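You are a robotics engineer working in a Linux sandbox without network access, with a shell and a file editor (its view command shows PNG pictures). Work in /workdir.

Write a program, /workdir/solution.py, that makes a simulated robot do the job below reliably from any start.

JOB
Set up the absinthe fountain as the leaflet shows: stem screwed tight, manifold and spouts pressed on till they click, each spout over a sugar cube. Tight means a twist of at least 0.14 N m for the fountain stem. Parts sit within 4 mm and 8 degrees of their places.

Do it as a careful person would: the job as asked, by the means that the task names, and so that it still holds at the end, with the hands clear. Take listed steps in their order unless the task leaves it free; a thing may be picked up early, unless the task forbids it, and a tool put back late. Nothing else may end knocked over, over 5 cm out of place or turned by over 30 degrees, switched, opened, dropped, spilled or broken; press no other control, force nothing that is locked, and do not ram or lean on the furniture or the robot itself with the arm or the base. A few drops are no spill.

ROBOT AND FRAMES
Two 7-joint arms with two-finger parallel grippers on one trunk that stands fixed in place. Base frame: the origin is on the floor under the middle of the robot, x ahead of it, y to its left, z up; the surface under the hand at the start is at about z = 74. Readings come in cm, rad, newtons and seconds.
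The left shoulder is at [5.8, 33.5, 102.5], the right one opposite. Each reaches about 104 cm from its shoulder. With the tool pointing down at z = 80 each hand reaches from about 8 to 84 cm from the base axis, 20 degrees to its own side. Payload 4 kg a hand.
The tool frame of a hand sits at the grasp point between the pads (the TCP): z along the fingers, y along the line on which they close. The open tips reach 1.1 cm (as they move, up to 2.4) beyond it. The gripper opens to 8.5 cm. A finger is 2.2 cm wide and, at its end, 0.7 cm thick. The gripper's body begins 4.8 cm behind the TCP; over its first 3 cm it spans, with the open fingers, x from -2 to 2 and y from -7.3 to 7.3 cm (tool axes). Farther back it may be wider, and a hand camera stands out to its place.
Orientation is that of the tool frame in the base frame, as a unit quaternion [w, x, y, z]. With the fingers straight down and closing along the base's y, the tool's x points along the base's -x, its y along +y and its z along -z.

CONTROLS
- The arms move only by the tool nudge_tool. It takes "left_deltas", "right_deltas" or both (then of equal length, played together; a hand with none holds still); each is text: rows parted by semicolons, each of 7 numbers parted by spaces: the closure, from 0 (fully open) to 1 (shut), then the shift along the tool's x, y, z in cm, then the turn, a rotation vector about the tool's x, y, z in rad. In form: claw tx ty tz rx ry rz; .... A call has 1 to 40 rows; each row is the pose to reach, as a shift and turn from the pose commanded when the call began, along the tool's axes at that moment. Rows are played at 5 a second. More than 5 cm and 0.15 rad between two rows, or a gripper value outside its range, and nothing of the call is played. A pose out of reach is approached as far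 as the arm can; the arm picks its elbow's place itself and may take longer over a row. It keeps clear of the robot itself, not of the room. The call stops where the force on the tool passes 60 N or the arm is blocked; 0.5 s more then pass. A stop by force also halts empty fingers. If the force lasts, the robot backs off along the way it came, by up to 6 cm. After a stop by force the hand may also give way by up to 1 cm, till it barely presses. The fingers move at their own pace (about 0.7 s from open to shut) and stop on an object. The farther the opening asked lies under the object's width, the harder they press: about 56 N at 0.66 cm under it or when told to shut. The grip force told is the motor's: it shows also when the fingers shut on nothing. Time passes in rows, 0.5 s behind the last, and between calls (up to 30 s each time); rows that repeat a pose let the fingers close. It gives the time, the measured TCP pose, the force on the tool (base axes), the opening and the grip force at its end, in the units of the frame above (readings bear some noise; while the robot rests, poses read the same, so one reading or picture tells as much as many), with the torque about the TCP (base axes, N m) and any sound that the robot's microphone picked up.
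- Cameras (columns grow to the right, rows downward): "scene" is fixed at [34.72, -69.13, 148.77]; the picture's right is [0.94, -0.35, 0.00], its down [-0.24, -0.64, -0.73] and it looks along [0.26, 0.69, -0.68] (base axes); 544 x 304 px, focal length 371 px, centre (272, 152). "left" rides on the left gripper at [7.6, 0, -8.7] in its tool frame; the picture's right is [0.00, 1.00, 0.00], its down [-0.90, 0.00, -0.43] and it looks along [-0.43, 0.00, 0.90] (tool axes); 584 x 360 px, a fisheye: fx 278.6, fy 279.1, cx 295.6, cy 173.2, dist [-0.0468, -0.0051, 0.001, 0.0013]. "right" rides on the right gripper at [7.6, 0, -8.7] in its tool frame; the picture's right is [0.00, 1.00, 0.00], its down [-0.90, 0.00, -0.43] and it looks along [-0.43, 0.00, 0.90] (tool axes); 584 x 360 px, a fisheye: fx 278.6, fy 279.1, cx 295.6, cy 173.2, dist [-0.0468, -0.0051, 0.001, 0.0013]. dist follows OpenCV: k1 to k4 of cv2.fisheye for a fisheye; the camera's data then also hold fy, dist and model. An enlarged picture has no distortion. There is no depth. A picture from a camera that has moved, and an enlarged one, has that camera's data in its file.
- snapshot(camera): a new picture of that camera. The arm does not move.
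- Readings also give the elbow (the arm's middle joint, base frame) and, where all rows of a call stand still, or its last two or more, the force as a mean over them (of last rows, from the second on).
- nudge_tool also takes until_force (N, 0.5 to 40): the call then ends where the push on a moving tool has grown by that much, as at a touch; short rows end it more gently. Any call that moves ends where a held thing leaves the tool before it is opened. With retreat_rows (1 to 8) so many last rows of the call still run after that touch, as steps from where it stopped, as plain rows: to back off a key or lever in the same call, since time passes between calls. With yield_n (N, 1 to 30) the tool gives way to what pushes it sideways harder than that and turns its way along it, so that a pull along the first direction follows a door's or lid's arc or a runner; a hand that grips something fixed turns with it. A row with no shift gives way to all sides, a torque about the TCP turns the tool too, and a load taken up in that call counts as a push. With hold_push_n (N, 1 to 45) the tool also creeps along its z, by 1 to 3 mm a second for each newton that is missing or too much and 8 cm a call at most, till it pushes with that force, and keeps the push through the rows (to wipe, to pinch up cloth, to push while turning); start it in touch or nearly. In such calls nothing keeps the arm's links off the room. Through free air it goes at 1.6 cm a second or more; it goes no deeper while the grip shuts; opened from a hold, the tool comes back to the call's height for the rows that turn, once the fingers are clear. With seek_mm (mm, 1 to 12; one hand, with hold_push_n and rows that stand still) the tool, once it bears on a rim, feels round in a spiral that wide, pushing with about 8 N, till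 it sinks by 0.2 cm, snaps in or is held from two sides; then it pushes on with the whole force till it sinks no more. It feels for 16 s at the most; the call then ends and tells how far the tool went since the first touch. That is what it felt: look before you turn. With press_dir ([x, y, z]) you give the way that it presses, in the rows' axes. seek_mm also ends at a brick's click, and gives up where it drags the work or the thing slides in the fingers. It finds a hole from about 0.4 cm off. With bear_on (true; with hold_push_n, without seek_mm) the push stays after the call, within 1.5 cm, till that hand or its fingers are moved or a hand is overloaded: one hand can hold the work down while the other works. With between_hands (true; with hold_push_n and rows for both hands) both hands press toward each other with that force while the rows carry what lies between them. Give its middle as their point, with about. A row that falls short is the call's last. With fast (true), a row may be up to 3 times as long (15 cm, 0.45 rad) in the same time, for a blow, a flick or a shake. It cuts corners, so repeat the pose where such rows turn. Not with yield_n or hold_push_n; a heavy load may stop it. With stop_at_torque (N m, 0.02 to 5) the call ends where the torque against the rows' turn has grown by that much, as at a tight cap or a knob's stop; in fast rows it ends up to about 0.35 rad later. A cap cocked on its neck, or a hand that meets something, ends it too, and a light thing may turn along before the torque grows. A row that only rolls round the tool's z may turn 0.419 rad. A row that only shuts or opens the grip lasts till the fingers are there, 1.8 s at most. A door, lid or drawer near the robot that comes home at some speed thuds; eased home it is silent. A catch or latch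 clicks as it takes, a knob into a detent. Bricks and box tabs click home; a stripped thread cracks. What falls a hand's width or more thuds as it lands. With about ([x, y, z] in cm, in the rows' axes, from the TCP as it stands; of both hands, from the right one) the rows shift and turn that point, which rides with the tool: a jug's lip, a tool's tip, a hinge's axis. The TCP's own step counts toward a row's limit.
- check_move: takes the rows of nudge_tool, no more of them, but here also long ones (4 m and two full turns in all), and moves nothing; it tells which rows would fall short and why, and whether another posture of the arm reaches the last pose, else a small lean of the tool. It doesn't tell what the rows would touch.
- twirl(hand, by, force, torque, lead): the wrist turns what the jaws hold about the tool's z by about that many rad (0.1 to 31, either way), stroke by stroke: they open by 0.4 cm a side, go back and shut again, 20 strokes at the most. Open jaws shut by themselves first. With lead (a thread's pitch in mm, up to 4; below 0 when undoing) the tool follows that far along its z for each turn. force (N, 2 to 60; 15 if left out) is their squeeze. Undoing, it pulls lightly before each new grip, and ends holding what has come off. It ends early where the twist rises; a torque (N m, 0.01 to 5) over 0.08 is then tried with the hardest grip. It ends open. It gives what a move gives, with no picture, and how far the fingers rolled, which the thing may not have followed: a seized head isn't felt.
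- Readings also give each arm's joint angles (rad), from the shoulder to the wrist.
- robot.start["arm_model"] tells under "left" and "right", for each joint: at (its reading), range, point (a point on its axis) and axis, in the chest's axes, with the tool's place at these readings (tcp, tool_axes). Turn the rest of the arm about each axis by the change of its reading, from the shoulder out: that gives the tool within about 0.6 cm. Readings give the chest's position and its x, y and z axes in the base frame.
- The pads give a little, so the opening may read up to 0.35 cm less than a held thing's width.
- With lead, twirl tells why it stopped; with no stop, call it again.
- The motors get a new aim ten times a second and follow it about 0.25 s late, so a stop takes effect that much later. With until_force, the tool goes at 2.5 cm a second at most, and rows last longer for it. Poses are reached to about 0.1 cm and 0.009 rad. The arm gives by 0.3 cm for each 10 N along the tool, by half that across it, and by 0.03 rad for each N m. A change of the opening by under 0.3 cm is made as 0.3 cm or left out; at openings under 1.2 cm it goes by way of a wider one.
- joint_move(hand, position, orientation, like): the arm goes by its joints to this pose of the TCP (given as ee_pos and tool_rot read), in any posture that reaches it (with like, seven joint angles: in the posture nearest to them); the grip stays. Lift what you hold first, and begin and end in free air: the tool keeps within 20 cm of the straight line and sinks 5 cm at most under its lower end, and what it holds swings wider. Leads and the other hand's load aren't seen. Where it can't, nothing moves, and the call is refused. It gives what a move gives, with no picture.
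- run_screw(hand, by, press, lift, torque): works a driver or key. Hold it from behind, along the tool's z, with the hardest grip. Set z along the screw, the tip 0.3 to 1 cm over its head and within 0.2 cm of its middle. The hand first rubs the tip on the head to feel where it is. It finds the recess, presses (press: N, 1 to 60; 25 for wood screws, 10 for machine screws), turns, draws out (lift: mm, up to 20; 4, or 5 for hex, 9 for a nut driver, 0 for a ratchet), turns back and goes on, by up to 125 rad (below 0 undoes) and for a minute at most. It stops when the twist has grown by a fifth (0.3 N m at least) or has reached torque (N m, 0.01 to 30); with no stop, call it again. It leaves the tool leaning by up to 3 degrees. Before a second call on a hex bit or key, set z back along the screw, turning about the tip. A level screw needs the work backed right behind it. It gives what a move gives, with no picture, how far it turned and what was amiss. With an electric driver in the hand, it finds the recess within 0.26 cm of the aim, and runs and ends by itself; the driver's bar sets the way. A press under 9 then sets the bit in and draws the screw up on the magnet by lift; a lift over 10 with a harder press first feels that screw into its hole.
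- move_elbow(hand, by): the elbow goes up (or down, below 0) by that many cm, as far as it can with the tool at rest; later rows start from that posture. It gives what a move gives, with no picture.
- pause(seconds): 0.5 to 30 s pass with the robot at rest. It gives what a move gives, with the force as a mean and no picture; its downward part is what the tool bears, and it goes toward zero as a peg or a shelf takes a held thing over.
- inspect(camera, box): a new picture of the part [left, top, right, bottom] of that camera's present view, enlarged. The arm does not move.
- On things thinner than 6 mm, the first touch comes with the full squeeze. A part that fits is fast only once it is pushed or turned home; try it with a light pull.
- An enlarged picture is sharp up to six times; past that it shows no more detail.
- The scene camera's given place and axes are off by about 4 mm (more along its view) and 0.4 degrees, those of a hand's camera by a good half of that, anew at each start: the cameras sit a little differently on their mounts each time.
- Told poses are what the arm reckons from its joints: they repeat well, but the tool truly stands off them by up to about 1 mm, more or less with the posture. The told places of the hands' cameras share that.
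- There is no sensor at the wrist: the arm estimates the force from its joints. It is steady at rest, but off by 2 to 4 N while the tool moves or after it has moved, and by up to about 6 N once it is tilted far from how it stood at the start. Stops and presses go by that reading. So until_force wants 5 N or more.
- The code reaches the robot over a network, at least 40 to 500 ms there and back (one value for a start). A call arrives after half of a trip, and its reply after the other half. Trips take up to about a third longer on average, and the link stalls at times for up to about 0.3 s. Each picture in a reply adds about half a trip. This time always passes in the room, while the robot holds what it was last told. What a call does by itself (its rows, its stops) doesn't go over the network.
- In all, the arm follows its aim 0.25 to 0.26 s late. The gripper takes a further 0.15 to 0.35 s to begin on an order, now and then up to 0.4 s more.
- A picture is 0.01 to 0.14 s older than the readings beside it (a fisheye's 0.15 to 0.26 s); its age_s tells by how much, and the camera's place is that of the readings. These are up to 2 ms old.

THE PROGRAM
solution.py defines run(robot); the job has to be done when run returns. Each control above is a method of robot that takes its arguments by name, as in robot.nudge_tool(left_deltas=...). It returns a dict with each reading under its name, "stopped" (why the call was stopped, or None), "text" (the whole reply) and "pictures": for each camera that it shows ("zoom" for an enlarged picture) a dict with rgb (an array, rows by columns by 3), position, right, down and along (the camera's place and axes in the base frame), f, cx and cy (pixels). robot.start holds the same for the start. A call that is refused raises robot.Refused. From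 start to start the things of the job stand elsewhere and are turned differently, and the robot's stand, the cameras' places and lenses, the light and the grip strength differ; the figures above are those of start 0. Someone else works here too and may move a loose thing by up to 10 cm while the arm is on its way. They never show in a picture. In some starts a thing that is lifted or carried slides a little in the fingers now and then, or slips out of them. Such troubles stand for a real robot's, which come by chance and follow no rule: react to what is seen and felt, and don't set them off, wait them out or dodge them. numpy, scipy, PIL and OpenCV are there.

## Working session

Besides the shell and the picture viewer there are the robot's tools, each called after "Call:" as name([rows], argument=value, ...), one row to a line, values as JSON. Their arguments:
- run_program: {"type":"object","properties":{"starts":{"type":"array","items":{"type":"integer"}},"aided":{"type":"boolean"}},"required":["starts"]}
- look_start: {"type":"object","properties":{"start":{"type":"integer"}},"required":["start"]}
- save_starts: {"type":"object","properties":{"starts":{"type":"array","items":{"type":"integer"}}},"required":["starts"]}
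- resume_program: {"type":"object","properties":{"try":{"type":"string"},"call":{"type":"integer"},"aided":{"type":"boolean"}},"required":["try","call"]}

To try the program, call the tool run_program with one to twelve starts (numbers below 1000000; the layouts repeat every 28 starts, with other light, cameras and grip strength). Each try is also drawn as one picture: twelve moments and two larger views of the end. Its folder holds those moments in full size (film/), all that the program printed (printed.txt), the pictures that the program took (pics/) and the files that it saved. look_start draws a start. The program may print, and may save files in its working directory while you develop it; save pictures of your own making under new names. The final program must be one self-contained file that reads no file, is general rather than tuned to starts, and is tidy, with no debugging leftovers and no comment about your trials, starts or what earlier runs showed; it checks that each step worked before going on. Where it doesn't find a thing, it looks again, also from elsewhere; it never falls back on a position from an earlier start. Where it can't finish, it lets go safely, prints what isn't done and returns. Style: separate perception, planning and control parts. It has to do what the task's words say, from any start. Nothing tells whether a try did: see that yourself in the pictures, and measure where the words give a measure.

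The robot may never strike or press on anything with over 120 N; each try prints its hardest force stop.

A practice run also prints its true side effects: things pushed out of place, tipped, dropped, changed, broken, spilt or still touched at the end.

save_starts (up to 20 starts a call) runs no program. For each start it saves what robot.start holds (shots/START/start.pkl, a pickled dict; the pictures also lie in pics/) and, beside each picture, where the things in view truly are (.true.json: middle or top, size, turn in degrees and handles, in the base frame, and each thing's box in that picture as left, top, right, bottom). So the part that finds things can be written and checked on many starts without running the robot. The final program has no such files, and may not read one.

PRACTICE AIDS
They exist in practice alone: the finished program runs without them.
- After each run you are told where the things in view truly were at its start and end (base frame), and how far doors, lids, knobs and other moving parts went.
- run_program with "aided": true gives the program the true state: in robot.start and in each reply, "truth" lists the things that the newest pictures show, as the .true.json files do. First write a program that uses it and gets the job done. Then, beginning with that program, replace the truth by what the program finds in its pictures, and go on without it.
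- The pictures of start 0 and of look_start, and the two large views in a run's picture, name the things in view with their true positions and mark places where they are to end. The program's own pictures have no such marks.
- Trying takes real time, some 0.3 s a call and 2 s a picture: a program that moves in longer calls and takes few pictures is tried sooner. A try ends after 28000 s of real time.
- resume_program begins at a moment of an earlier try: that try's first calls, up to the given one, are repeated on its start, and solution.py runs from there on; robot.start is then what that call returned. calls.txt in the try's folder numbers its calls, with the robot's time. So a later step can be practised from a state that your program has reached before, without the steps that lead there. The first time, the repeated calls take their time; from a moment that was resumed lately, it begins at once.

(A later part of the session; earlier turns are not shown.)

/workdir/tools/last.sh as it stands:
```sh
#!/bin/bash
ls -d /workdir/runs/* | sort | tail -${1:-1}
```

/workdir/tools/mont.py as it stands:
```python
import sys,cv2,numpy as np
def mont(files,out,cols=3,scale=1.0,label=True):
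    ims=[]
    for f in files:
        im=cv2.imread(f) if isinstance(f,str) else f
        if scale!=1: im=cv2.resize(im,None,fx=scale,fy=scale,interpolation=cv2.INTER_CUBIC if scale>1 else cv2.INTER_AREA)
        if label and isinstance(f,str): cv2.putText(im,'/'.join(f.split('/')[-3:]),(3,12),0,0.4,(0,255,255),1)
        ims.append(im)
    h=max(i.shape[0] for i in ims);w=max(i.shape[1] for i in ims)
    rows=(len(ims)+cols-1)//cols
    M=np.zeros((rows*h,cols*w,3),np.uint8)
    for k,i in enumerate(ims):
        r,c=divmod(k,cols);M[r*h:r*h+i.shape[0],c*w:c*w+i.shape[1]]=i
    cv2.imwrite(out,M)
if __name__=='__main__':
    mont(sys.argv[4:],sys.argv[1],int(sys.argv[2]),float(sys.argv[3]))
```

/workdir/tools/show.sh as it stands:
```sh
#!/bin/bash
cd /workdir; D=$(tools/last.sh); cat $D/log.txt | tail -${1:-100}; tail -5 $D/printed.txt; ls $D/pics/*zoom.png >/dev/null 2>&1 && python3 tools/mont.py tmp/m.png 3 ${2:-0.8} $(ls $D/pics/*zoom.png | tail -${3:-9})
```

Call:
resume_program(try="013_start1", call=217, aided=true)

```text
start 1: the program crashed; ended at 587 s after 10 calls; force stops 0; side effects: fount spout2 is still touched; picture: runs/014_start1/film.png
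truly, at the start (base frame, cm): fountain base middle [54.4, 7.0, 75.5], turned -76.0 degrees; absinthe glass middle [68.9, 43.5, 78.4], turned -64.0 degrees; sugar grille middle [55.7, 35.8, 74.8], turned 144.0 degrees; sugar cube middle [70.8, -9.7, 76.8], turned -106.0 degrees; absinthe glass middle [37.0, 18.7, 78.4], turned -70.0 degrees; sugar grille middle [45.5, 33.2, 74.8], turned 100.0 degrees; sugar cube middle [70.2, -13.4, 76.8], turned -92.0 degrees; drip spout middle [38.1, -36.7, 74.7], turned -89.0 degrees; drip spout middle [79.6, -25.5, 74.7], turned -63.0 degrees; rubber seal middle [40.0, -8.8, 75.5], turned 74.0 degrees; water globe middle [62.1, -43.1, 79.5], turned 165.0 degrees; fountain lid middle [56.0, -24.5, 76.0], turned 48.0 degrees; fountain stem middle [70.6, 16.4, 75.6], turned -92.0 degrees; manifold middle [45.5, -23.3, 76.5], turned -95.0 degrees; spout block middle [69.3, -11.4, 75.0], turned -99.0 degrees
truly, at the end (base frame, cm): fountain base middle [54.4, 6.9, 75.5], turned -76.0 degrees; absinthe glass middle [51.9, 16.4, 79.6], turned -64.0 degrees; sugar grille middle [52.0, 16.3, 84.1], turned 144.0 degrees; sugar cube middle [56.9, -2.6, 85.2], turned -76.0 degrees; absinthe glass middle [56.9, -2.8, 79.9], turned -68.0 degrees; sugar grille middle [57.2, -3.3, 84.4], turned 98.0 degrees; sugar cube middle [52.0, 16.2, 84.8], turned -76.0 degrees; drip spout middle [55.9, 0.6, 90.0], turned -75.0 degrees; drip spout middle [79.6, -25.6, 89.5], turned -63.0 degrees; rubber seal middle [40.0, -8.8, 75.5], turned 74.0 degrees; water globe middle [62.1, -43.1, 79.5], turned 165.0 degrees; fountain lid middle [56.0, -24.5, 76.0], turned 48.0 degrees; fountain stem middle [54.4, 6.9, 82.0], turned 81.0 degrees; manifold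 middle [54.4, 6.9, 89.3], turned -77.0 degrees; spout block middle [69.3, -11.4, 75.0], turned -99.0 degrees; fountain leaflet middle [87.9, 5.0, 87.3], turned -90.0 degrees
Traceback (most recent call last):
  File "solution.py", line 187, in run
    Rs,os_=hand_spout(robot,R,L,c,np.radians(yaw),np.array([40,-5,100.]),pitch)
           ~~~~~~~~~~^^^^^^^^^^^^^^^^^^^^^^^^^^^^^^^^^^^^^^^^^^^^^^^^^^^^^^^^^^
  File "solution.py", line 176, in hand_spout
    B.grip(3.2);B.goto(pb+Z*10,RB);A.goto(pA,RA)
                                   ~~~~~~^^^^^^^
  File "solution.py", line 111, in goto
    r=s.upd(s.robot.joint_move(hand=s.name,position=[float(v) for v in p],orientation=R2q(R),like=[float(v) for v in q]));s.log('goto',r);return r
            ~~~~~~~~~~~~~~~~~~^^^^^^^^^^^^^^^^^^^^^^^^^^^^^^^^^^^^^^^^^^^^^^^^^^^^^^^^^^^^^^^^^^^^^^^^^^^^^^^^^^^^^^^^^^
Refused: it found no way there; nothing moved
```

```bash
cd /workdir; tools/show.sh 200 0.8 4 | grep -vE "goto|move p.*[0-9] $" | cut -c1-200; tail -2 $(tools/last.sh)/calls.txt
```

```text
564.1 r grip p=39.99 -35.01 104.95 F=-1.8 2.1 0.0 T=-0.33 -0.20 0.02 g=4.56/0.1 
573.7 r grip p=79.23 -26.29 76.66 F=-0.1 0.6 3.1 T=0.15 -0.04 -0.09 g=2.5/50.7 
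TRUTH drip spout [([79.6, -25.6, 89.5], -63.0, 90, [88.6, 90.3])]
578.2 l grip p=45.05 40.00 104.98 F=2.6 0.0 -0.6 T=-0.17 0.28 0.06 g=3.2/0.0 
           ~~~~~~~~~~~~^^
Refused: it found no way there; nothing moved
225 578.2 s nudge_tool
226 586.9 s joint_move
```

View /workdir/tmp/m.png

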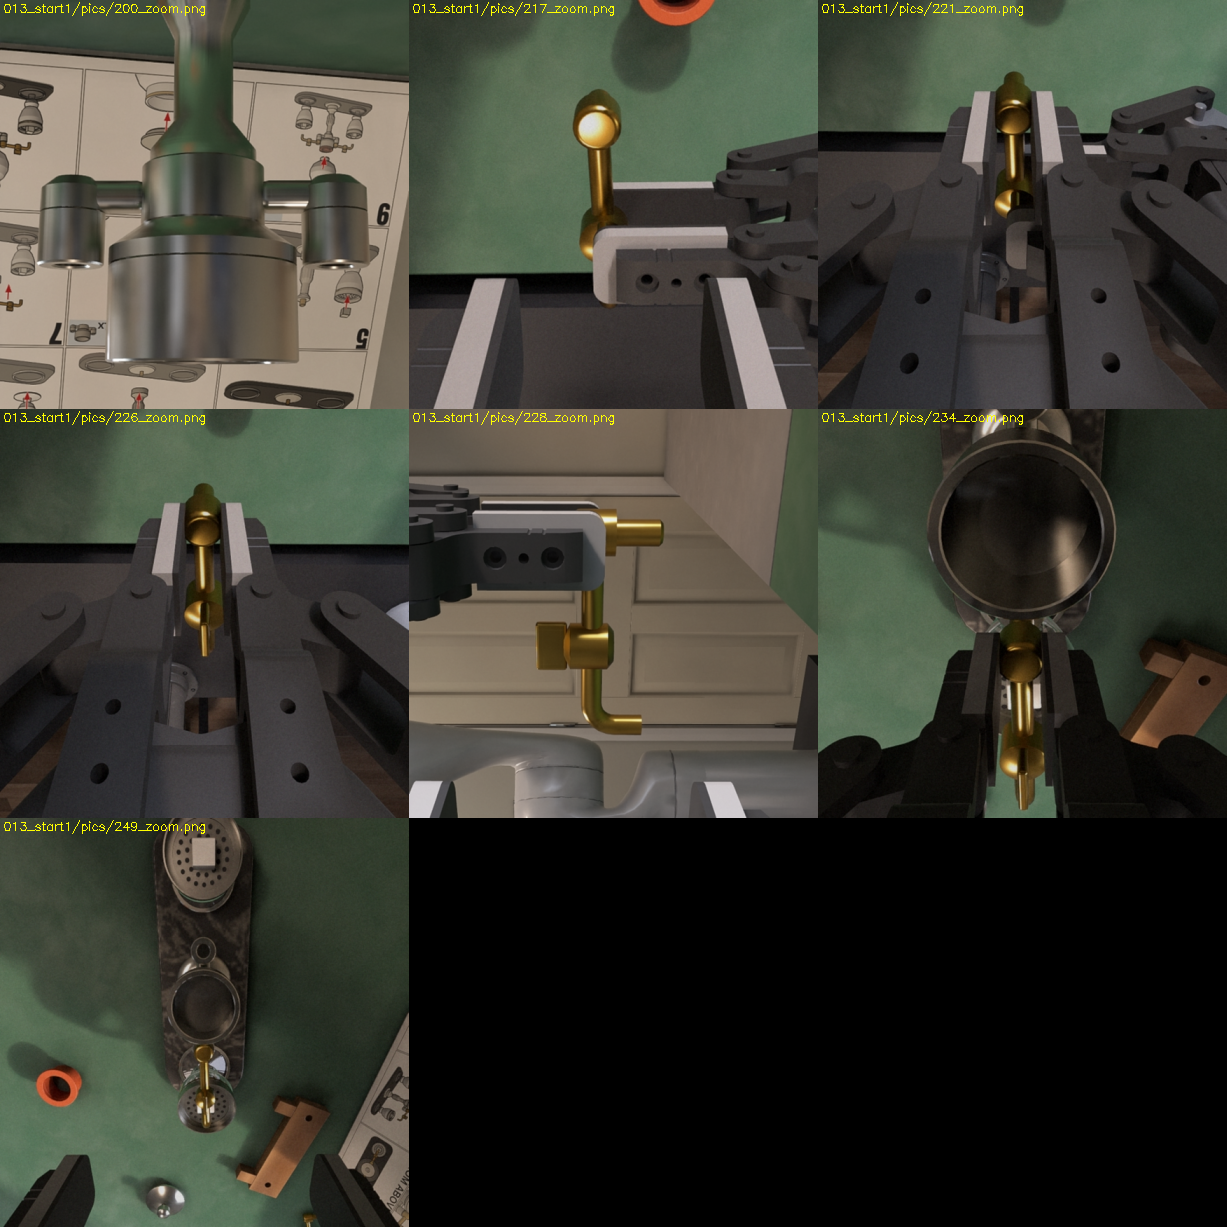

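```bash
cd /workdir
sed -i 's/B.grip(3.2);B.goto(pb+Z\*10,RB);A.goto(pA,RA)/B.grip(3.2);B.goto(pb+Z*10+[0,22,0],RB);A.goto(pA,RA);B.move(pb+Z*10,RB)/' dev/base.py; cat dev/base.py dev/p5.py > solution.py; rm -f tmp/m.png
```

```text
(no output)
```

Call:
resume_program(try="013_start1", call=217, aided=true)

```text
start 1: the program crashed; ended at 586 s after 10 calls; force stops 0; side effects: fount spout2 is still touched; picture: runs/015_start1/film.png
truly, at the start (base frame, cm): fountain base middle [54.4, 7.0, 75.5], turned -76.0 degrees; absinthe glass middle [68.9, 43.5, 78.4], turned -64.0 degrees; sugar grille middle [55.7, 35.8, 74.8], turned 144.0 degrees; sugar cube middle [70.8, -9.7, 76.8], turned -106.0 degrees; absinthe glass middle [37.0, 18.7, 78.4], turned -70.0 degrees; sugar grille middle [45.5, 33.2, 74.8], turned 100.0 degrees; sugar cube middle [70.2, -13.4, 76.8], turned -92.0 degrees; drip spout middle [38.1, -36.7, 74.7], turned -89.0 degrees; drip spout middle [79.6, -25.5, 74.7], turned -63.0 degrees; rubber seal middle [40.0, -8.8, 75.5], turned 74.0 degrees; water globe middle [62.1, -43.1, 79.5], turned 165.0 degrees; fountain lid middle [56.0, -24.5, 76.0], turned 48.0 degrees; fountain stem middle [70.6, 16.4, 75.6], turned -92.0 degrees; manifold middle [45.5, -23.3, 76.5], turned -95.0 degrees; spout block middle [69.3, -11.4, 75.0], turned -99.0 degrees
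truly, at the end (base frame, cm): fountain base middle [54.4, 6.9, 75.5], turned -76.0 degrees; absinthe glass middle [51.9, 16.4, 79.6], turned -64.0 degrees; sugar grille middle [52.0, 16.3, 84.1], turned 144.0 degrees; sugar cube middle [56.9, -2.6, 85.2], turned -76.0 degrees; absinthe glass middle [56.9, -2.8, 79.9], turned -68.0 degrees; sugar grille middle [57.2, -3.3, 84.4], turned 98.0 degrees; sugar cube middle [52.0, 16.2, 84.8], turned -76.0 degrees; drip spout middle [79.5, -25.5, 89.4], turned -63.0 degrees; rubber seal middle [40.0, -8.8, 75.5], turned 74.0 degrees; water globe middle [62.1, -43.1, 79.5], turned 165.0 degrees; fountain lid middle [56.0, -24.5, 76.0], turned 48.0 degrees; fountain stem middle [54.4, 6.9, 82.0], turned 81.0 degrees; manifold middle [54.4, 6.9, 89.3], turned -77.0 degrees; spout block middle [69.3, -11.4, 75.0], turned -99.0 degrees; fountain leaflet middle [87.9, 5.0, 87.3], turned -90.0 degrees
Traceback (most recent call last):
  File "solution.py", line 187, in run
    Rs,os_=hand_spout(robot,R,L,c,np.radians(yaw),np.array([40,-5,100.]),pitch)
           ~~~~~~~~~~^^^^^^^^^^^^^^^^^^^^^^^^^^^^^^^^^^^^^^^^^^^^^^^^^^^^^^^^^^
  File "solution.py", line 176, in hand_spout
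    B.grip(3.2);B.goto(pb+Z*10+[0,22,0],RB);A.goto(pA,RA);B.move(pb+Z*10,RB)
                                            ~~~~~~^^^^^^^
  File "solution.py", line 111, in goto
    r=s.upd(s.robot.joint_move(hand=s.name,position=[float(v) for v in p],orientation=R2q(R),like=[float(v) for v in q]));s.log('goto',r);return r
            ~~~~~~~~~~~~~~~~~~^^^^^^^^^^^^^^^^^^^^^^^^^^^^^^^^^^^^^^^^^^^^^^^^^^^^^^^^^^^^^^^^^^^^^^^^^^^^^^^^^^^^^^^^^^
Refused: it found no way there; nothing moved
```

```bash
cd /workdir; tools/show.sh 200 0.8 4 | grep -vE "goto|move p.*[0-9] $" | cut -c1-200; tail -2 $(tools/last.sh)/calls.txt
```

```text
564.1 r grip p=39.99 -35.01 104.95 F=-1.7 2.2 0.2 T=-0.34 -0.18 0.03 g=4.56/0.1 
573.6 r grip p=79.25 -26.35 76.66 F=1.1 0.1 4.1 T=0.07 0.07 -0.07 g=2.5/50.7 
TRUTH drip spout [([79.5, -25.5, 89.4], -63.0, 90, [88.6, 90.2])]
578.1 l grip p=45.04 40.00 104.97 F=2.4 -0.3 -0.6 T=0.02 0.18 0.13 g=3.2/0.0 
           ~~~~~~~~~~~~^^
Refused: it found no way there; nothing moved
225 578.1 s nudge_tool
226 585.7 s joint_move
```

```bash
cd /workdir; ls; cat dev/base.py
```

```text
dev
pics
runs
shots
solution.py
start0
tmp
tools
import numpy as np, cv2, time, pickle
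from scipy.spatial.transform import Rotation as Rot
np.set_printoptions(precision=3,suppress=True,linewidth=200)
def q2R(q): return Rot.from_quat([q[1],q[2],q[3],q[0]]).as_matrix()
def R2q(R):
    q=Rot.from_matrix(R).as_quat(); return [float(q[3]),float(q[0]),float(q[1]),float(q[2])]
def Rz(a): return Rot.from_rotvec([0,0,a]).as_matrix()
def Ry(a): return Rot.from_rotvec([0,a,0]).as_matrix()
def Rx(a): return Rot.from_rotvec([a,0,0]).as_matrix()
DOWN=np.diag([-1.,1,-1])
CAM=np.array([7.6,0,-8.7])
def LOG(*a):
    with open('log.txt','a') as f: print(*a,file=f)
class Arm:
    def __init__(s,robot,name,shared):
        s.robot=robot;s.name=name;s.sh=shared;s.claw=0.0
    def rd(s,k): return s.sh['r'][s.name+'_'+k]
    @property
    def p(s): return np.array(s.rd('ee_pos'),float)
    @property
    def R(s): return q2R(s.rd('tool_rot'))
    @property
    def F(s): return np.array(s.rd('contact_force'),float)
    @property
    def T(s): return np.array(s.rd('wrist_torque'),float)
    @property
    def gap(s): return s.rd('finger_gap')
    def upd(s,r):
        s.sh['r']={**s.sh['r'],**r};s.sh['last']=r;return r
    def log(s,tag,r):
        extra=[l for l in r['text'].split('\n') if not l.startswith(('t:','left_','right_','chest','left joints','right joints'))]
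        extra=[l.replace("the force on the tool changed by as much as was asked; the commanded pose now lies on the row's line, as far along as the tool got","UNTIL")[:300] for l in extra]
        extra+=[f'{k}={v}' for k,v in r.items() if not k.startswith(('left','right','chest','truth','text','pic','stopped')) and k!='t']
        f=lambda v,n=2:' '.join(f'{x:.{n}f}' for x in v)
        LOG(f"{r.get('t')} {s.name[0]} {tag} p={f(s.p)} F={f(s.F,1)} T={f(s.T)} g={s.gap}/{s.rd('gripper_force')} {' | '.join(extra)}")
    def rows(s,p,R,claw,step=4.0,rstep=0.13):
        p0,R0=s.p,s.R
        d=R0.T@(np.array(p)-p0); rv=Rot.from_matrix(R0.T@R).as_rotvec()
        n=max(1,int(np.ceil(np.linalg.norm(d)/step)),int(np.ceil(np.linalg.norm(rv)/rstep)))
        return [[claw,*(d*k/n),*(rv*k/n)] for k in range(1,n+1)]
    def send(s,rows,tag='',**kw):
        txt='; '.join(' '.join(f'{v:.4f}' for v in r) for r in rows)
        r=s.upd(s.robot.nudge_tool(**{s.name+'_deltas':txt},**kw)); s.log(tag,r); return r
    def move(s,p=None,R=None,claw=None,step=4.0,rstep=0.13,hold=0,tag='move',**kw):
        if claw is not None: s.claw=claw
        p=s.p if p is None else p; R=s.R if R is None else R
        while True:
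            rows=s.rows(p,R,s.claw,step,rstep)
            if len(rows)+hold<=40: return s.send(rows+rows[-1:]*hold,tag,**kw)
            r=s.send(rows[:min(40,len(rows)-1)],tag,**kw)
            if r['stopped']: return r
    def grip(s,gap):
        s.claw=float(np.clip(1-gap/8.5,0,1)); return s.send([[s.claw,0,0,0,0,0,0]],'grip')
    def snap(s): return s.robot.snapshot(camera=s.name)['pictures'][s.name]
    def zoom(s,box): return s.robot.inspect(camera=s.name,box=[int(v) for v in box])['pictures']['zoom']
    def look(s,target,dist,yaw=0,elev=np.pi/2):
        # camera at dist from target, looking along azimuth yaw, pitched down by elev
        R=Rz(yaw)@Ry(-(np.pi/2-elev)+0.4462)@DOWN
        al=R@np.array([-0.4315,0,0.9021])
        return s.move(np.array(target)-al*dist-R@CAM,R)
def arms(robot):
    sh={'r':dict(robot.start)}
    return Arm(robot,'left',sh),Arm(robot,'right',sh)
def things(r,name): return [t for t in r['truth'] if t['name']==name]
def project(pic,P):
    P=np.asarray(P,float); d=P-pic['position']
    x,y,z=d@pic['right'],d@pic['down'],d@pic['along']
    if pic.get('model')=='fisheye':
        r=np.hypot(x,y)+1e-12; th=np.arctan2(r,z); k=pic['dist']
        td=th*(1+k[0]*th**2+k[1]*th**4+k[2]*th**6+k[3]*th**8)
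        return np.stack([pic['cx']+pic['f']*td*x/r,pic['cy']+pic['fy']*td*y/r],-1)
    return np.stack([pic['cx']+pic['f']*x/z,pic['cy']+pic['f']*y/z],-1)
def alltruth(robot,L,R):
    T=list(robot.start['truth'])
    return T
def zoom_on(A,P,rad,pic=None):
    pic=pic or A.snap()
    c=project(pic,P); d=np.linalg.norm(np.array(P)-pic['position']); h=max(20,rad/d*280)
    return A.zoom([max(0,c[0]-h),max(0,c[1]-h),min(583,c[0]+h),min(359,c[1]+h)])
def rodr(ax,a):
    K=np.array([[0,-ax[2],ax[1]],[ax[2],0,-ax[0]],[-ax[1],ax[0],0]]);return np.eye(3)+np.sin(a)*K+(1-np.cos(a))*K@K
class Chain:
    def __init__(s,m,chest):
        s.at=np.array(m['at']);s.rng=np.array(m['range']);s.pt=np.array(m['point'])+chest
        s.ax=np.array(m['axis']);s.ax/=np.linalg.norm(s.ax,axis=1)[:,None]
        s.tcp=np.array(m['tcp'])+chest;s.R0=Rot.from_matrix(np.array(m['tool_axes']).T).as_matrix()
    def fk(s,q):
        R=np.eye(3);t=np.zeros(3);P=[];A=[]
        for a,p,ax,qq in zip(s.at,s.pt,s.ax,q):
            P.append(R@p+t);A.append(R@ax);r=rodr(ax,qq-a);t=t+R@(p-r@p);R=R@r
        return R@s.tcp+t,R@s.R0,np.array(P),np.array(A)
    def ik(s,p1,R1,q):
        q=np.array(q,float);lo,hi=s.rng[:,0]+0.08,s.rng[:,1]-0.08;lo[3]=0.25
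        for it in range(60):
            p,R,P,A=s.fk(q);J=np.vstack([np.cross(A,p-P).T/100,A.T])
            e=np.r_[(p1-p)/100,Rot.from_matrix(R1@R.T).as_rotvec()]
            Ji=J.T@np.linalg.inv(J@J.T+1e-4*np.eye(6))
            dq=Ji@e
            if it<40: dq+=(np.eye(7)-Ji@J)@(-0.5*q*np.array([0,0,1,0,0.2,0,0]))
            dq*=min(1,0.4/np.abs(dq).max());q=np.clip(q+dq,lo,hi)
            if np.abs(dq).max()<1e-4:break
        return q,np.linalg.norm(e)
    def solve(s,p,R):
        az=np.arctan2(p[1]-s.pt[0][1],p[0]-s.pt[0][0])*s.ax[0][2]
        c=[s.ik(np.array(p,float),R,[az,.5,0,1.4,0,1.2,q7]) for q7 in (-2,0,2)]
        c=[(abs(q[2])+abs(q[4])*.3+abs(q[6])*.05,i,q) for i,(q,e) in enumerate(c) if e<2e-3]
        return min(c)[2] if c else None
def goto(s,p,R):
    q=s.chain.solve(p,R)
    if q is None: raise RuntimeError(f'no ik {s.name} {p}')
    r=s.upd(s.robot.joint_move(hand=s.name,position=[float(v) for v in p],orientation=R2q(R),like=[float(v) for v in q]));s.log('goto',r);return r
Arm.goto=goto
_arms=arms
def arms(robot):
    L,R=_arms(robot)
    m=robot.start.get('arm_model') or pickle.load(open('/workdir/shots/1/start.pkl','rb'))['arm_model']
    for A in (L,R):
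        A.chain=Chain(m[A.name],np.array([0,0,102.48]))
    return L,R
def frame(z,y):
    z=np.array(z,float);z/=np.linalg.norm(z);y=np.array(y,float);y-=z*(y@z);y/=np.linalg.norm(y)
    return np.stack([np.cross(y,z),y,z],1)

def tip(g): return 1.13+np.sqrt(5.7**2-(g/2-0.49)**2)-4.29-0.05*(1-g/8.5)
def settle(s,p,R,n=2):
    for i in range(n):
        if np.linalg.norm(s.p-p)>0.04 or np.linalg.norm(Rot.from_matrix(s.R.T@R).as_rotvec())>0.004: s.move(p,R,tag='settle')
Arm.settle=settle
def T(r,name,k=0):
    t=things(r,name)[k];return np.array(t['centre']),np.radians(t['yaw'])
def uv(a): return np.array([np.cos(a),np.sin(a),0])
Z=np.array([0,0,1.])
def tr(robot,name,cam='scene'):
    r=robot.snapshot(camera=cam)
    LOG('TRUTH',[(t['centre'],t['yaw'],t['tilt'],t['foot_top_z']) for t in r['truth'] if t['name']==name]);return r
def call(s,name,**kw):
    r=s.upd(getattr(s.robot,name)(**kw));s.log(name,r);return r
Arm.call=call
def yawR(A,p,yaws):
    best=None
    for y in yaws:
        q=A.chain.solve(p,Rz(y)@DOWN)
        if q is not None:
            c=abs(q[2])*5+abs(q[6])
            if best is None or c<best[0]: best=(c,y)
    return best[1]
def cur(robot,name,near,cams=('scene','left','right')):
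    for cam in cams:
        ts=things(robot.snapshot(camera=cam),name)
        ts=[t for t in ts if np.linalg.norm(np.array(t['centre'][:2])-near[:2])<4]
        if ts: LOG('TRUTH',name,[(t['centre'],t['yaw'],t['tilt'],t['foot_top_z']) for t in ts]);return ts[0]
def pick(A,c,ztip,w,yaw,squeeze,open_=None,high=100):
    RA=Rz(yaw)@DOWN;g=np.array([c[0],c[1],ztip+tip(w)])
    A.grip(open_ or min(8.5,w+2.5));A.goto([c[0],c[1],high],RA);A.move(g+Z*2,RA);A.move(g,RA,step=1);A.grip(max(0,w-squeeze))
    A.move([c[0],c[1],high],RA);return g
def press(A,fmax=52):
    for i in range(25):
        F=A.R.T@(A.F-A.F0)
        if -F[2]>fmax: return False
        dz=min(0.3,(fmax+2+F[2])*0.03)
        row=[A.claw,F[0]*0.015,F[1]*0.015,dz,0,0,0]
        r=A.send([row]*4,'press')
        if r.get('heard'): return True
def hand_spout(robot,A,B,c,yaw,H,pitch=0):
    xs=uv(yaw);zs=np.cross(xs,Z)
    o=np.array([c[0],c[1],74.75])-3.125*xs-0.475*zs
    g=o+3.72*xs+1.18*zs;g[2]=74.15+tip(2.6)
    RA=frame(-Z,-zs)@Ry(pitch)
    A.grip(4.5);A.goto(g+Z*12,RA);A.move(g+Z*2,RA);A.move(g,RA,step=1);A.grip(0)
    Rs=RA.T@np.stack([xs,Z,zs],1);os_=RA.T@(o-A.p)
    A.move(g+Z*15,RA);cur(robot,'drip spout',g,(A.name,))
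    Rw=np.stack([[-1,0,0],[0,-1,0],[0,0,1.]],1)
    RA=Rw@Rs.T;pA=H-RA@os_
    RB=frame(-Z,[0,-1,0])
    pb=H+Rw@[0.4,0,0.1+tip(1.4)]
    B.grip(3.2);B.goto(pb+Z*10+[0,22,0],RB);A.goto(pA,RA);B.move(pb+Z*10,RB)
    cur(robot,'drip spout',H+Rw@[3.1,0,0],(B.name,));LOG('expected',H+Rw@[3.125,0,0.475]);zoom_on(B,H+Rw@[3,0,0],6)
    B.move(pb,RB,step=2);B.grip(0);zoom_on(B,H+Rw@[3,0,0],6)
    A.grip(4.5);A.move(pA-RA[:,2]*10,RA)
    cur(robot,'drip spout',H+Rw@[3.1,0,0],(B.name,));zoom_on(B,H+Rw@[3,0,0],6);zoom_on(A,H+Rw@[3,0,0],6)
    A.move(pA-RA[:,2]*18+Z*4,RA);A.goto([40,-35,105],Rz(-2)@DOWN)
    return RB.T@Rw,RB.T@(H-pb)
```

```bash
cd /workdir; cat dev/p4.py; echo ------; cat dev/p5.py; echo -----; cat tools/*.sh tools/*.py; cat tmp/prof.py; ls runs
```

```text
def run(robot):
    L,R=arms(robot);A,B=L,R;sA=1
    c,yaw=T(robot.start,'fountain stem');u=uv(yaw)
    bc,byaw=T(robot.start,'fountain base')
    g=c+u*(5.4-6.2);g[2]=74+0.25+tip(2.6)
    RA=frame(-Z,np.cross(-Z,-u))
    A.grip(5);A.goto(g+Z*12,RA);A.move(g+Z*2,RA);A.move(g,RA,step=1);A.grip(0)
    A.move(g+Z*15,RA)
    a=np.array([0,-sA,0.]);b=-Z
    H=np.array([45,0,98.])
    RA=Rx(np.radians(-2))@frame(a,np.cross(a,b));RB=frame(b,np.cross(b,a))
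    B.goto(H-b*14+a*3,RB);B.grip(5)
    A.goto(H,RA)
    ctr=H+a*(g[2]-75.6)
    tr(robot,'fountain stem','right');LOG('expected',ctr-b*0.8)
    pb=ctr-b*(11.2-5.4)-b*0.0
    B.move(pb,RB);B.grip(0);robot.inspect(camera='scene',box=[130,0,330,160])
    A.grip(6);A.move(H-a*10,RA)
    tr(robot,'fountain stem','left');zoom_on(A,ctr,8)
    A.move(H-a*18+Z*5,RA)
    A.goto([45,35,105],Rz(1.5)@DOWN)
    RB=Rz(-5)@DOWN
    B.goto([bc[0],bc[1],77+11.2+3],RB)
    tr(robot,'fountain stem','right')
    B.move([bc[0],bc[1],77+11.2+0.5],RB)
    tr(robot,'fountain stem','right')
    B.move(B.p-Z*2.5,RB,step=0.1,until_force=6)
    tr(robot,'fountain stem','right')
    for k in range(3):
        B.send([[1,0,0,0,0,0,-0.3*i] for i in range(1,6)],'turn',hold_push_n=6)
        tr(robot,'fountain stem','right')
------
def run(robot):
    L,R=arms(robot);R.claw=0.2;pi=np.pi
    bc=np.array([54.35,6.92,0]);by=np.radians(-76)
    for c,yaw,pitch,d in (([79.6,-25.5],-63,-0.25,by+np.pi),):
        Rs,os_=hand_spout(robot,R,L,c,np.radians(yaw),np.array([40,-5,100.]),pitch)
        Rw=Rz(d);o=bc+3.4*uv(d)+Z*(86.85+2.7)
        RB=Rw@Rs.T;p=o-RB@os_
        L.goto(p+Z*8,RB);L.move(p+Z*2.2,RB);cur(robot,'drip spout',o+3*uv(d),('left',));LOG('want',o+Rw@[3.125,0,0.475])
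        L.F0=L.F
        L.move(p-Z*.5,RB,step=0.1,until_force=6);LOG('home',p);cur(robot,'drip spout',o+3*uv(d),('left',))
        L.grip(3);L.move(p+Z*5,RB);cur(robot,'drip spout',o+3*uv(d),('left',))
        L.grip(0);L.move(p+Z*1.8,RB);L.F0=L.F;L.move(p,RB,step=0.1,until_force=6);press(L)
        L.move(p+Z*6,RB);cur(robot,'drip spout',o+3*uv(d),('left',))
        L.move(p+Z*14,RB);L.grip(8)
        L.goto([45,40,105],Rz(1.5)@DOWN)
    RR=Rz(yawR(R,[*bc[:2],95],[by,by+pi]))@DOWN
    g=pick(R,[40,-8.8],76.55,4.8,-2,0.3,high=101);cur(robot,'rubber seal',g,('right',));zoom_on(R,R.p-Z*2,4)
    R.goto([*bc[:2],101],RR);R.move([*bc[:2],g[2]+18.3],RR);R.move([*bc[:2],g[2]+15],RR,step=0.1,until_force=6);cur(robot,'rubber seal',bc,('right',))
    R.grip(6.5);R.move(R.p+Z*5,RR);cur(robot,'rubber seal',bc,('right',))
    R.grip(3.2);R.move([*bc[:2],95.5],RR);R.F0=R.F;R.move([*bc[:2],93],RR,step=0.1,until_force=6);press(R,30);R.move(R.p+Z*8,RR);cur(robot,'rubber seal',bc,('right',))
    g=pick(R,[62.1,-43.1],83.75,5.6,-2,0.3,high=108);cur(robot,'water globe',g,('right',));zoom_on(R,R.p-Z*5,7)
    R.goto([*bc[:2],108],RR);R.move([*bc[:2],g[2]+19],RR);R.move([*bc[:2],g[2]+15],RR,step=0.1,until_force=6);cur(robot,'water globe',bc,('right',))
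    R.F0=R.F;press(R,12);cur(robot,'water globe',bc,('right',))
    R.grip(7.5);R.move(R.p+Z*5,RR);cur(robot,'water globe',bc,('right',))
    g=pick(R,[56,-24.5],76.3,1.8,-2,0.5,high=112)
    R.goto([*bc[:2],112],RR);R.move([*bc[:2],g[2]+28.5],RR);R.move([*bc[:2],g[2]+25.5],RR,step=0.1,until_force=6);cur(robot,'fountain lid',bc,('right',))
    R.grip(4);R.move(R.p+Z*5,RR);cur(robot,'fountain lid',bc,('right',))
    R.move([35,-20,112]);R.grip(8.5);R.look(bc+Z*92,26,0.2,0.2);zoom_on(R,bc+Z*91,14);zoom_on(R,bc+Z*92,5)
-----
#!/bin/bash
ls -d /workdir/runs/* | sort | tail -${1:-1}
#!/bin/bash
cd /workdir; D=$(tools/last.sh); cat $D/log.txt | tail -${1:-100}; tail -5 $D/printed.txt; ls $D/pics/*zoom.png >/dev/null 2>&1 && python3 tools/mont.py tmp/m.png 3 ${2:-0.8} $(ls $D/pics/*zoom.png | tail -${3:-9})
import json,cv2,numpy as np
def load(png):
    d=json.load(open(png[:-4]+'.json'))
    for k in ('position','right','down','along','dist'):
        if k in d: d[k]=np.array(d[k],float)
    d['rgb']=cv2.imread(png)[:,:,::-1].copy()
    return d
import sys,cv2,numpy as np
def mont(files,out,cols=3,scale=1.0,label=True):
    ims=[]
    for f in files:
        im=cv2.imread(f) if isinstance(f,str) else f
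        if scale!=1: im=cv2.resize(im,None,fx=scale,fy=scale,interpolation=cv2.INTER_CUBIC if scale>1 else cv2.INTER_AREA)
        if label and isinstance(f,str): cv2.putText(im,'/'.join(f.split('/')[-3:]),(3,12),0,0.4,(0,255,255),1)
        ims.append(im)
    h=max(i.shape[0] for i in ims);w=max(i.shape[1] for i in ims)
    rows=(len(ims)+cols-1)//cols
    M=np.zeros((rows*h,cols*w,3),np.uint8)
    for k,i in enumerate(ims):
        r,c=divmod(k,cols);M[r*h:r*h+i.shape[0],c*w:c*w+i.shape[1]]=i
    cv2.imwrite(out,M)
if __name__=='__main__':
    mont(sys.argv[4:],sys.argv[1],int(sys.argv[2]),float(sys.argv[3]))
import sys;sys.path[:0]=['tools','dev']
from io_ import load
from base import *
from scipy import ndimage as ni, optimize as op
def grads(p,s=1.2):
    g=p['rgb'].astype(np.float32); g=np.sqrt(g+10)
    g=cv2.GaussianBlur(g,(0,0),s)
    return cv2.Sobel(g,-1,1,0)/8,cv2.Sobel(g,-1,0,1)/8
a=np.linspace(0,2*np.pi,120,endpoint=False);U=np.stack([np.cos(a),np.sin(a),0*a],1);TT=np.stack([-np.sin(a),np.cos(a),0*a],1)
def resp(p,G,c,r,z,off):
    P=np.array([c[0],c[1],74+z])+r*U
    u=project(p,P)+off;t=project(p,P+0.01*TT)+off-u;t/=np.linalg.norm(t,axis=1)[:,None]
    m=u.astype(np.float32)[None]
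    gx=cv2.remap(G[0],m,None,cv2.INTER_LINEAR)[0];gy=cv2.remap(G[1],m,None,cv2.INTER_LINEAR)[0]
    n=np.linalg.norm(gx*t[:,1:]-gy*t[:,:1],axis=1);tt=np.linalg.norm(gx*t[:,:1]+gy*t[:,1:],axis=1)
    v=np.maximum(n-tt,0);return v/(v+0.15)
def run(name,ids,c,r0,z0,rmax,zmax):
    S=[];out=[]
    for i in ids:
        p=load(f'runs/004_start1/pics/{i:03d}_zoom.png');G=grads(p)
        best=max((resp(p,G,c,r0*k,z0,np.array([dx,dy])).mean(),dx,dy,k) for dx in range(-30,31,2) for dy in range(-30,31,2) for k in (0.985,1,1.015))
        o=op.minimize(lambda x:-resp(p,G,c,r0*(1+x[2]/100),z0,x[:2]).mean(),[best[1],best[2],(best[3]-1)*100],method='Nelder-Mead',options=dict(initial_simplex=np.array([best[1],best[2],(best[3]-1)*100])+np.vstack([np.zeros(3),np.eye(3)])))
        print(name,i,o.x,-o.fun)
        rs=np.arange(0.2,rmax,0.02);zs=np.arange(0,zmax,0.05)
        S.append(np.array([[resp(p,G,c,r,z,o.x[:2]).mean() for r in rs] for z in zs]))
    S=np.array(S);M=S.mean(0)
    pk=np.argwhere((M==ni.maximum_filter(M,(5,5)))&(M>0.22))
    pk=sorted(pk,key=lambda k:-M[tuple(k)])[:12]
    for i,j in pk: print(f'   r={rs[j]:.2f} z={zs[i]:.2f}',S[:,i,j].round(2))
run('glass',(22,26,31),(68.9,43.5),2.8,8.8,3,9.2)
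run('grille',(39,44,49),(55.7,35.8),2.85,1.7,3,2)
run('seal',(91,96,101),(40,-8.8),2.4,3.0,2.6,3.3)
run('globe',(108,113,118),(62.1,-43.1),2.8,11.0,4.9,11.3)
run('manifold',(157,162,167),(45.5,-23.3),2.4,5.0,2.6,5.3)
run('lid',(125,129,134),(56,-24.5),2.9,1.1,3.1,4.3)
for sg in (1,-1): run('socket',(157,162,167),np.array((45.5,-23.3))+sg*3.4*np.array([np.cos(np.radians(-95)),np.sin(np.radians(-95))]),0.85,2.2,1.0,3)
002_start8
003_start8
004_start1
005_start1
006_start1
007_start1
008_start1
009_start1
010_start1
011_start1
012_start1
013_start1
014_start1
015_start1
```

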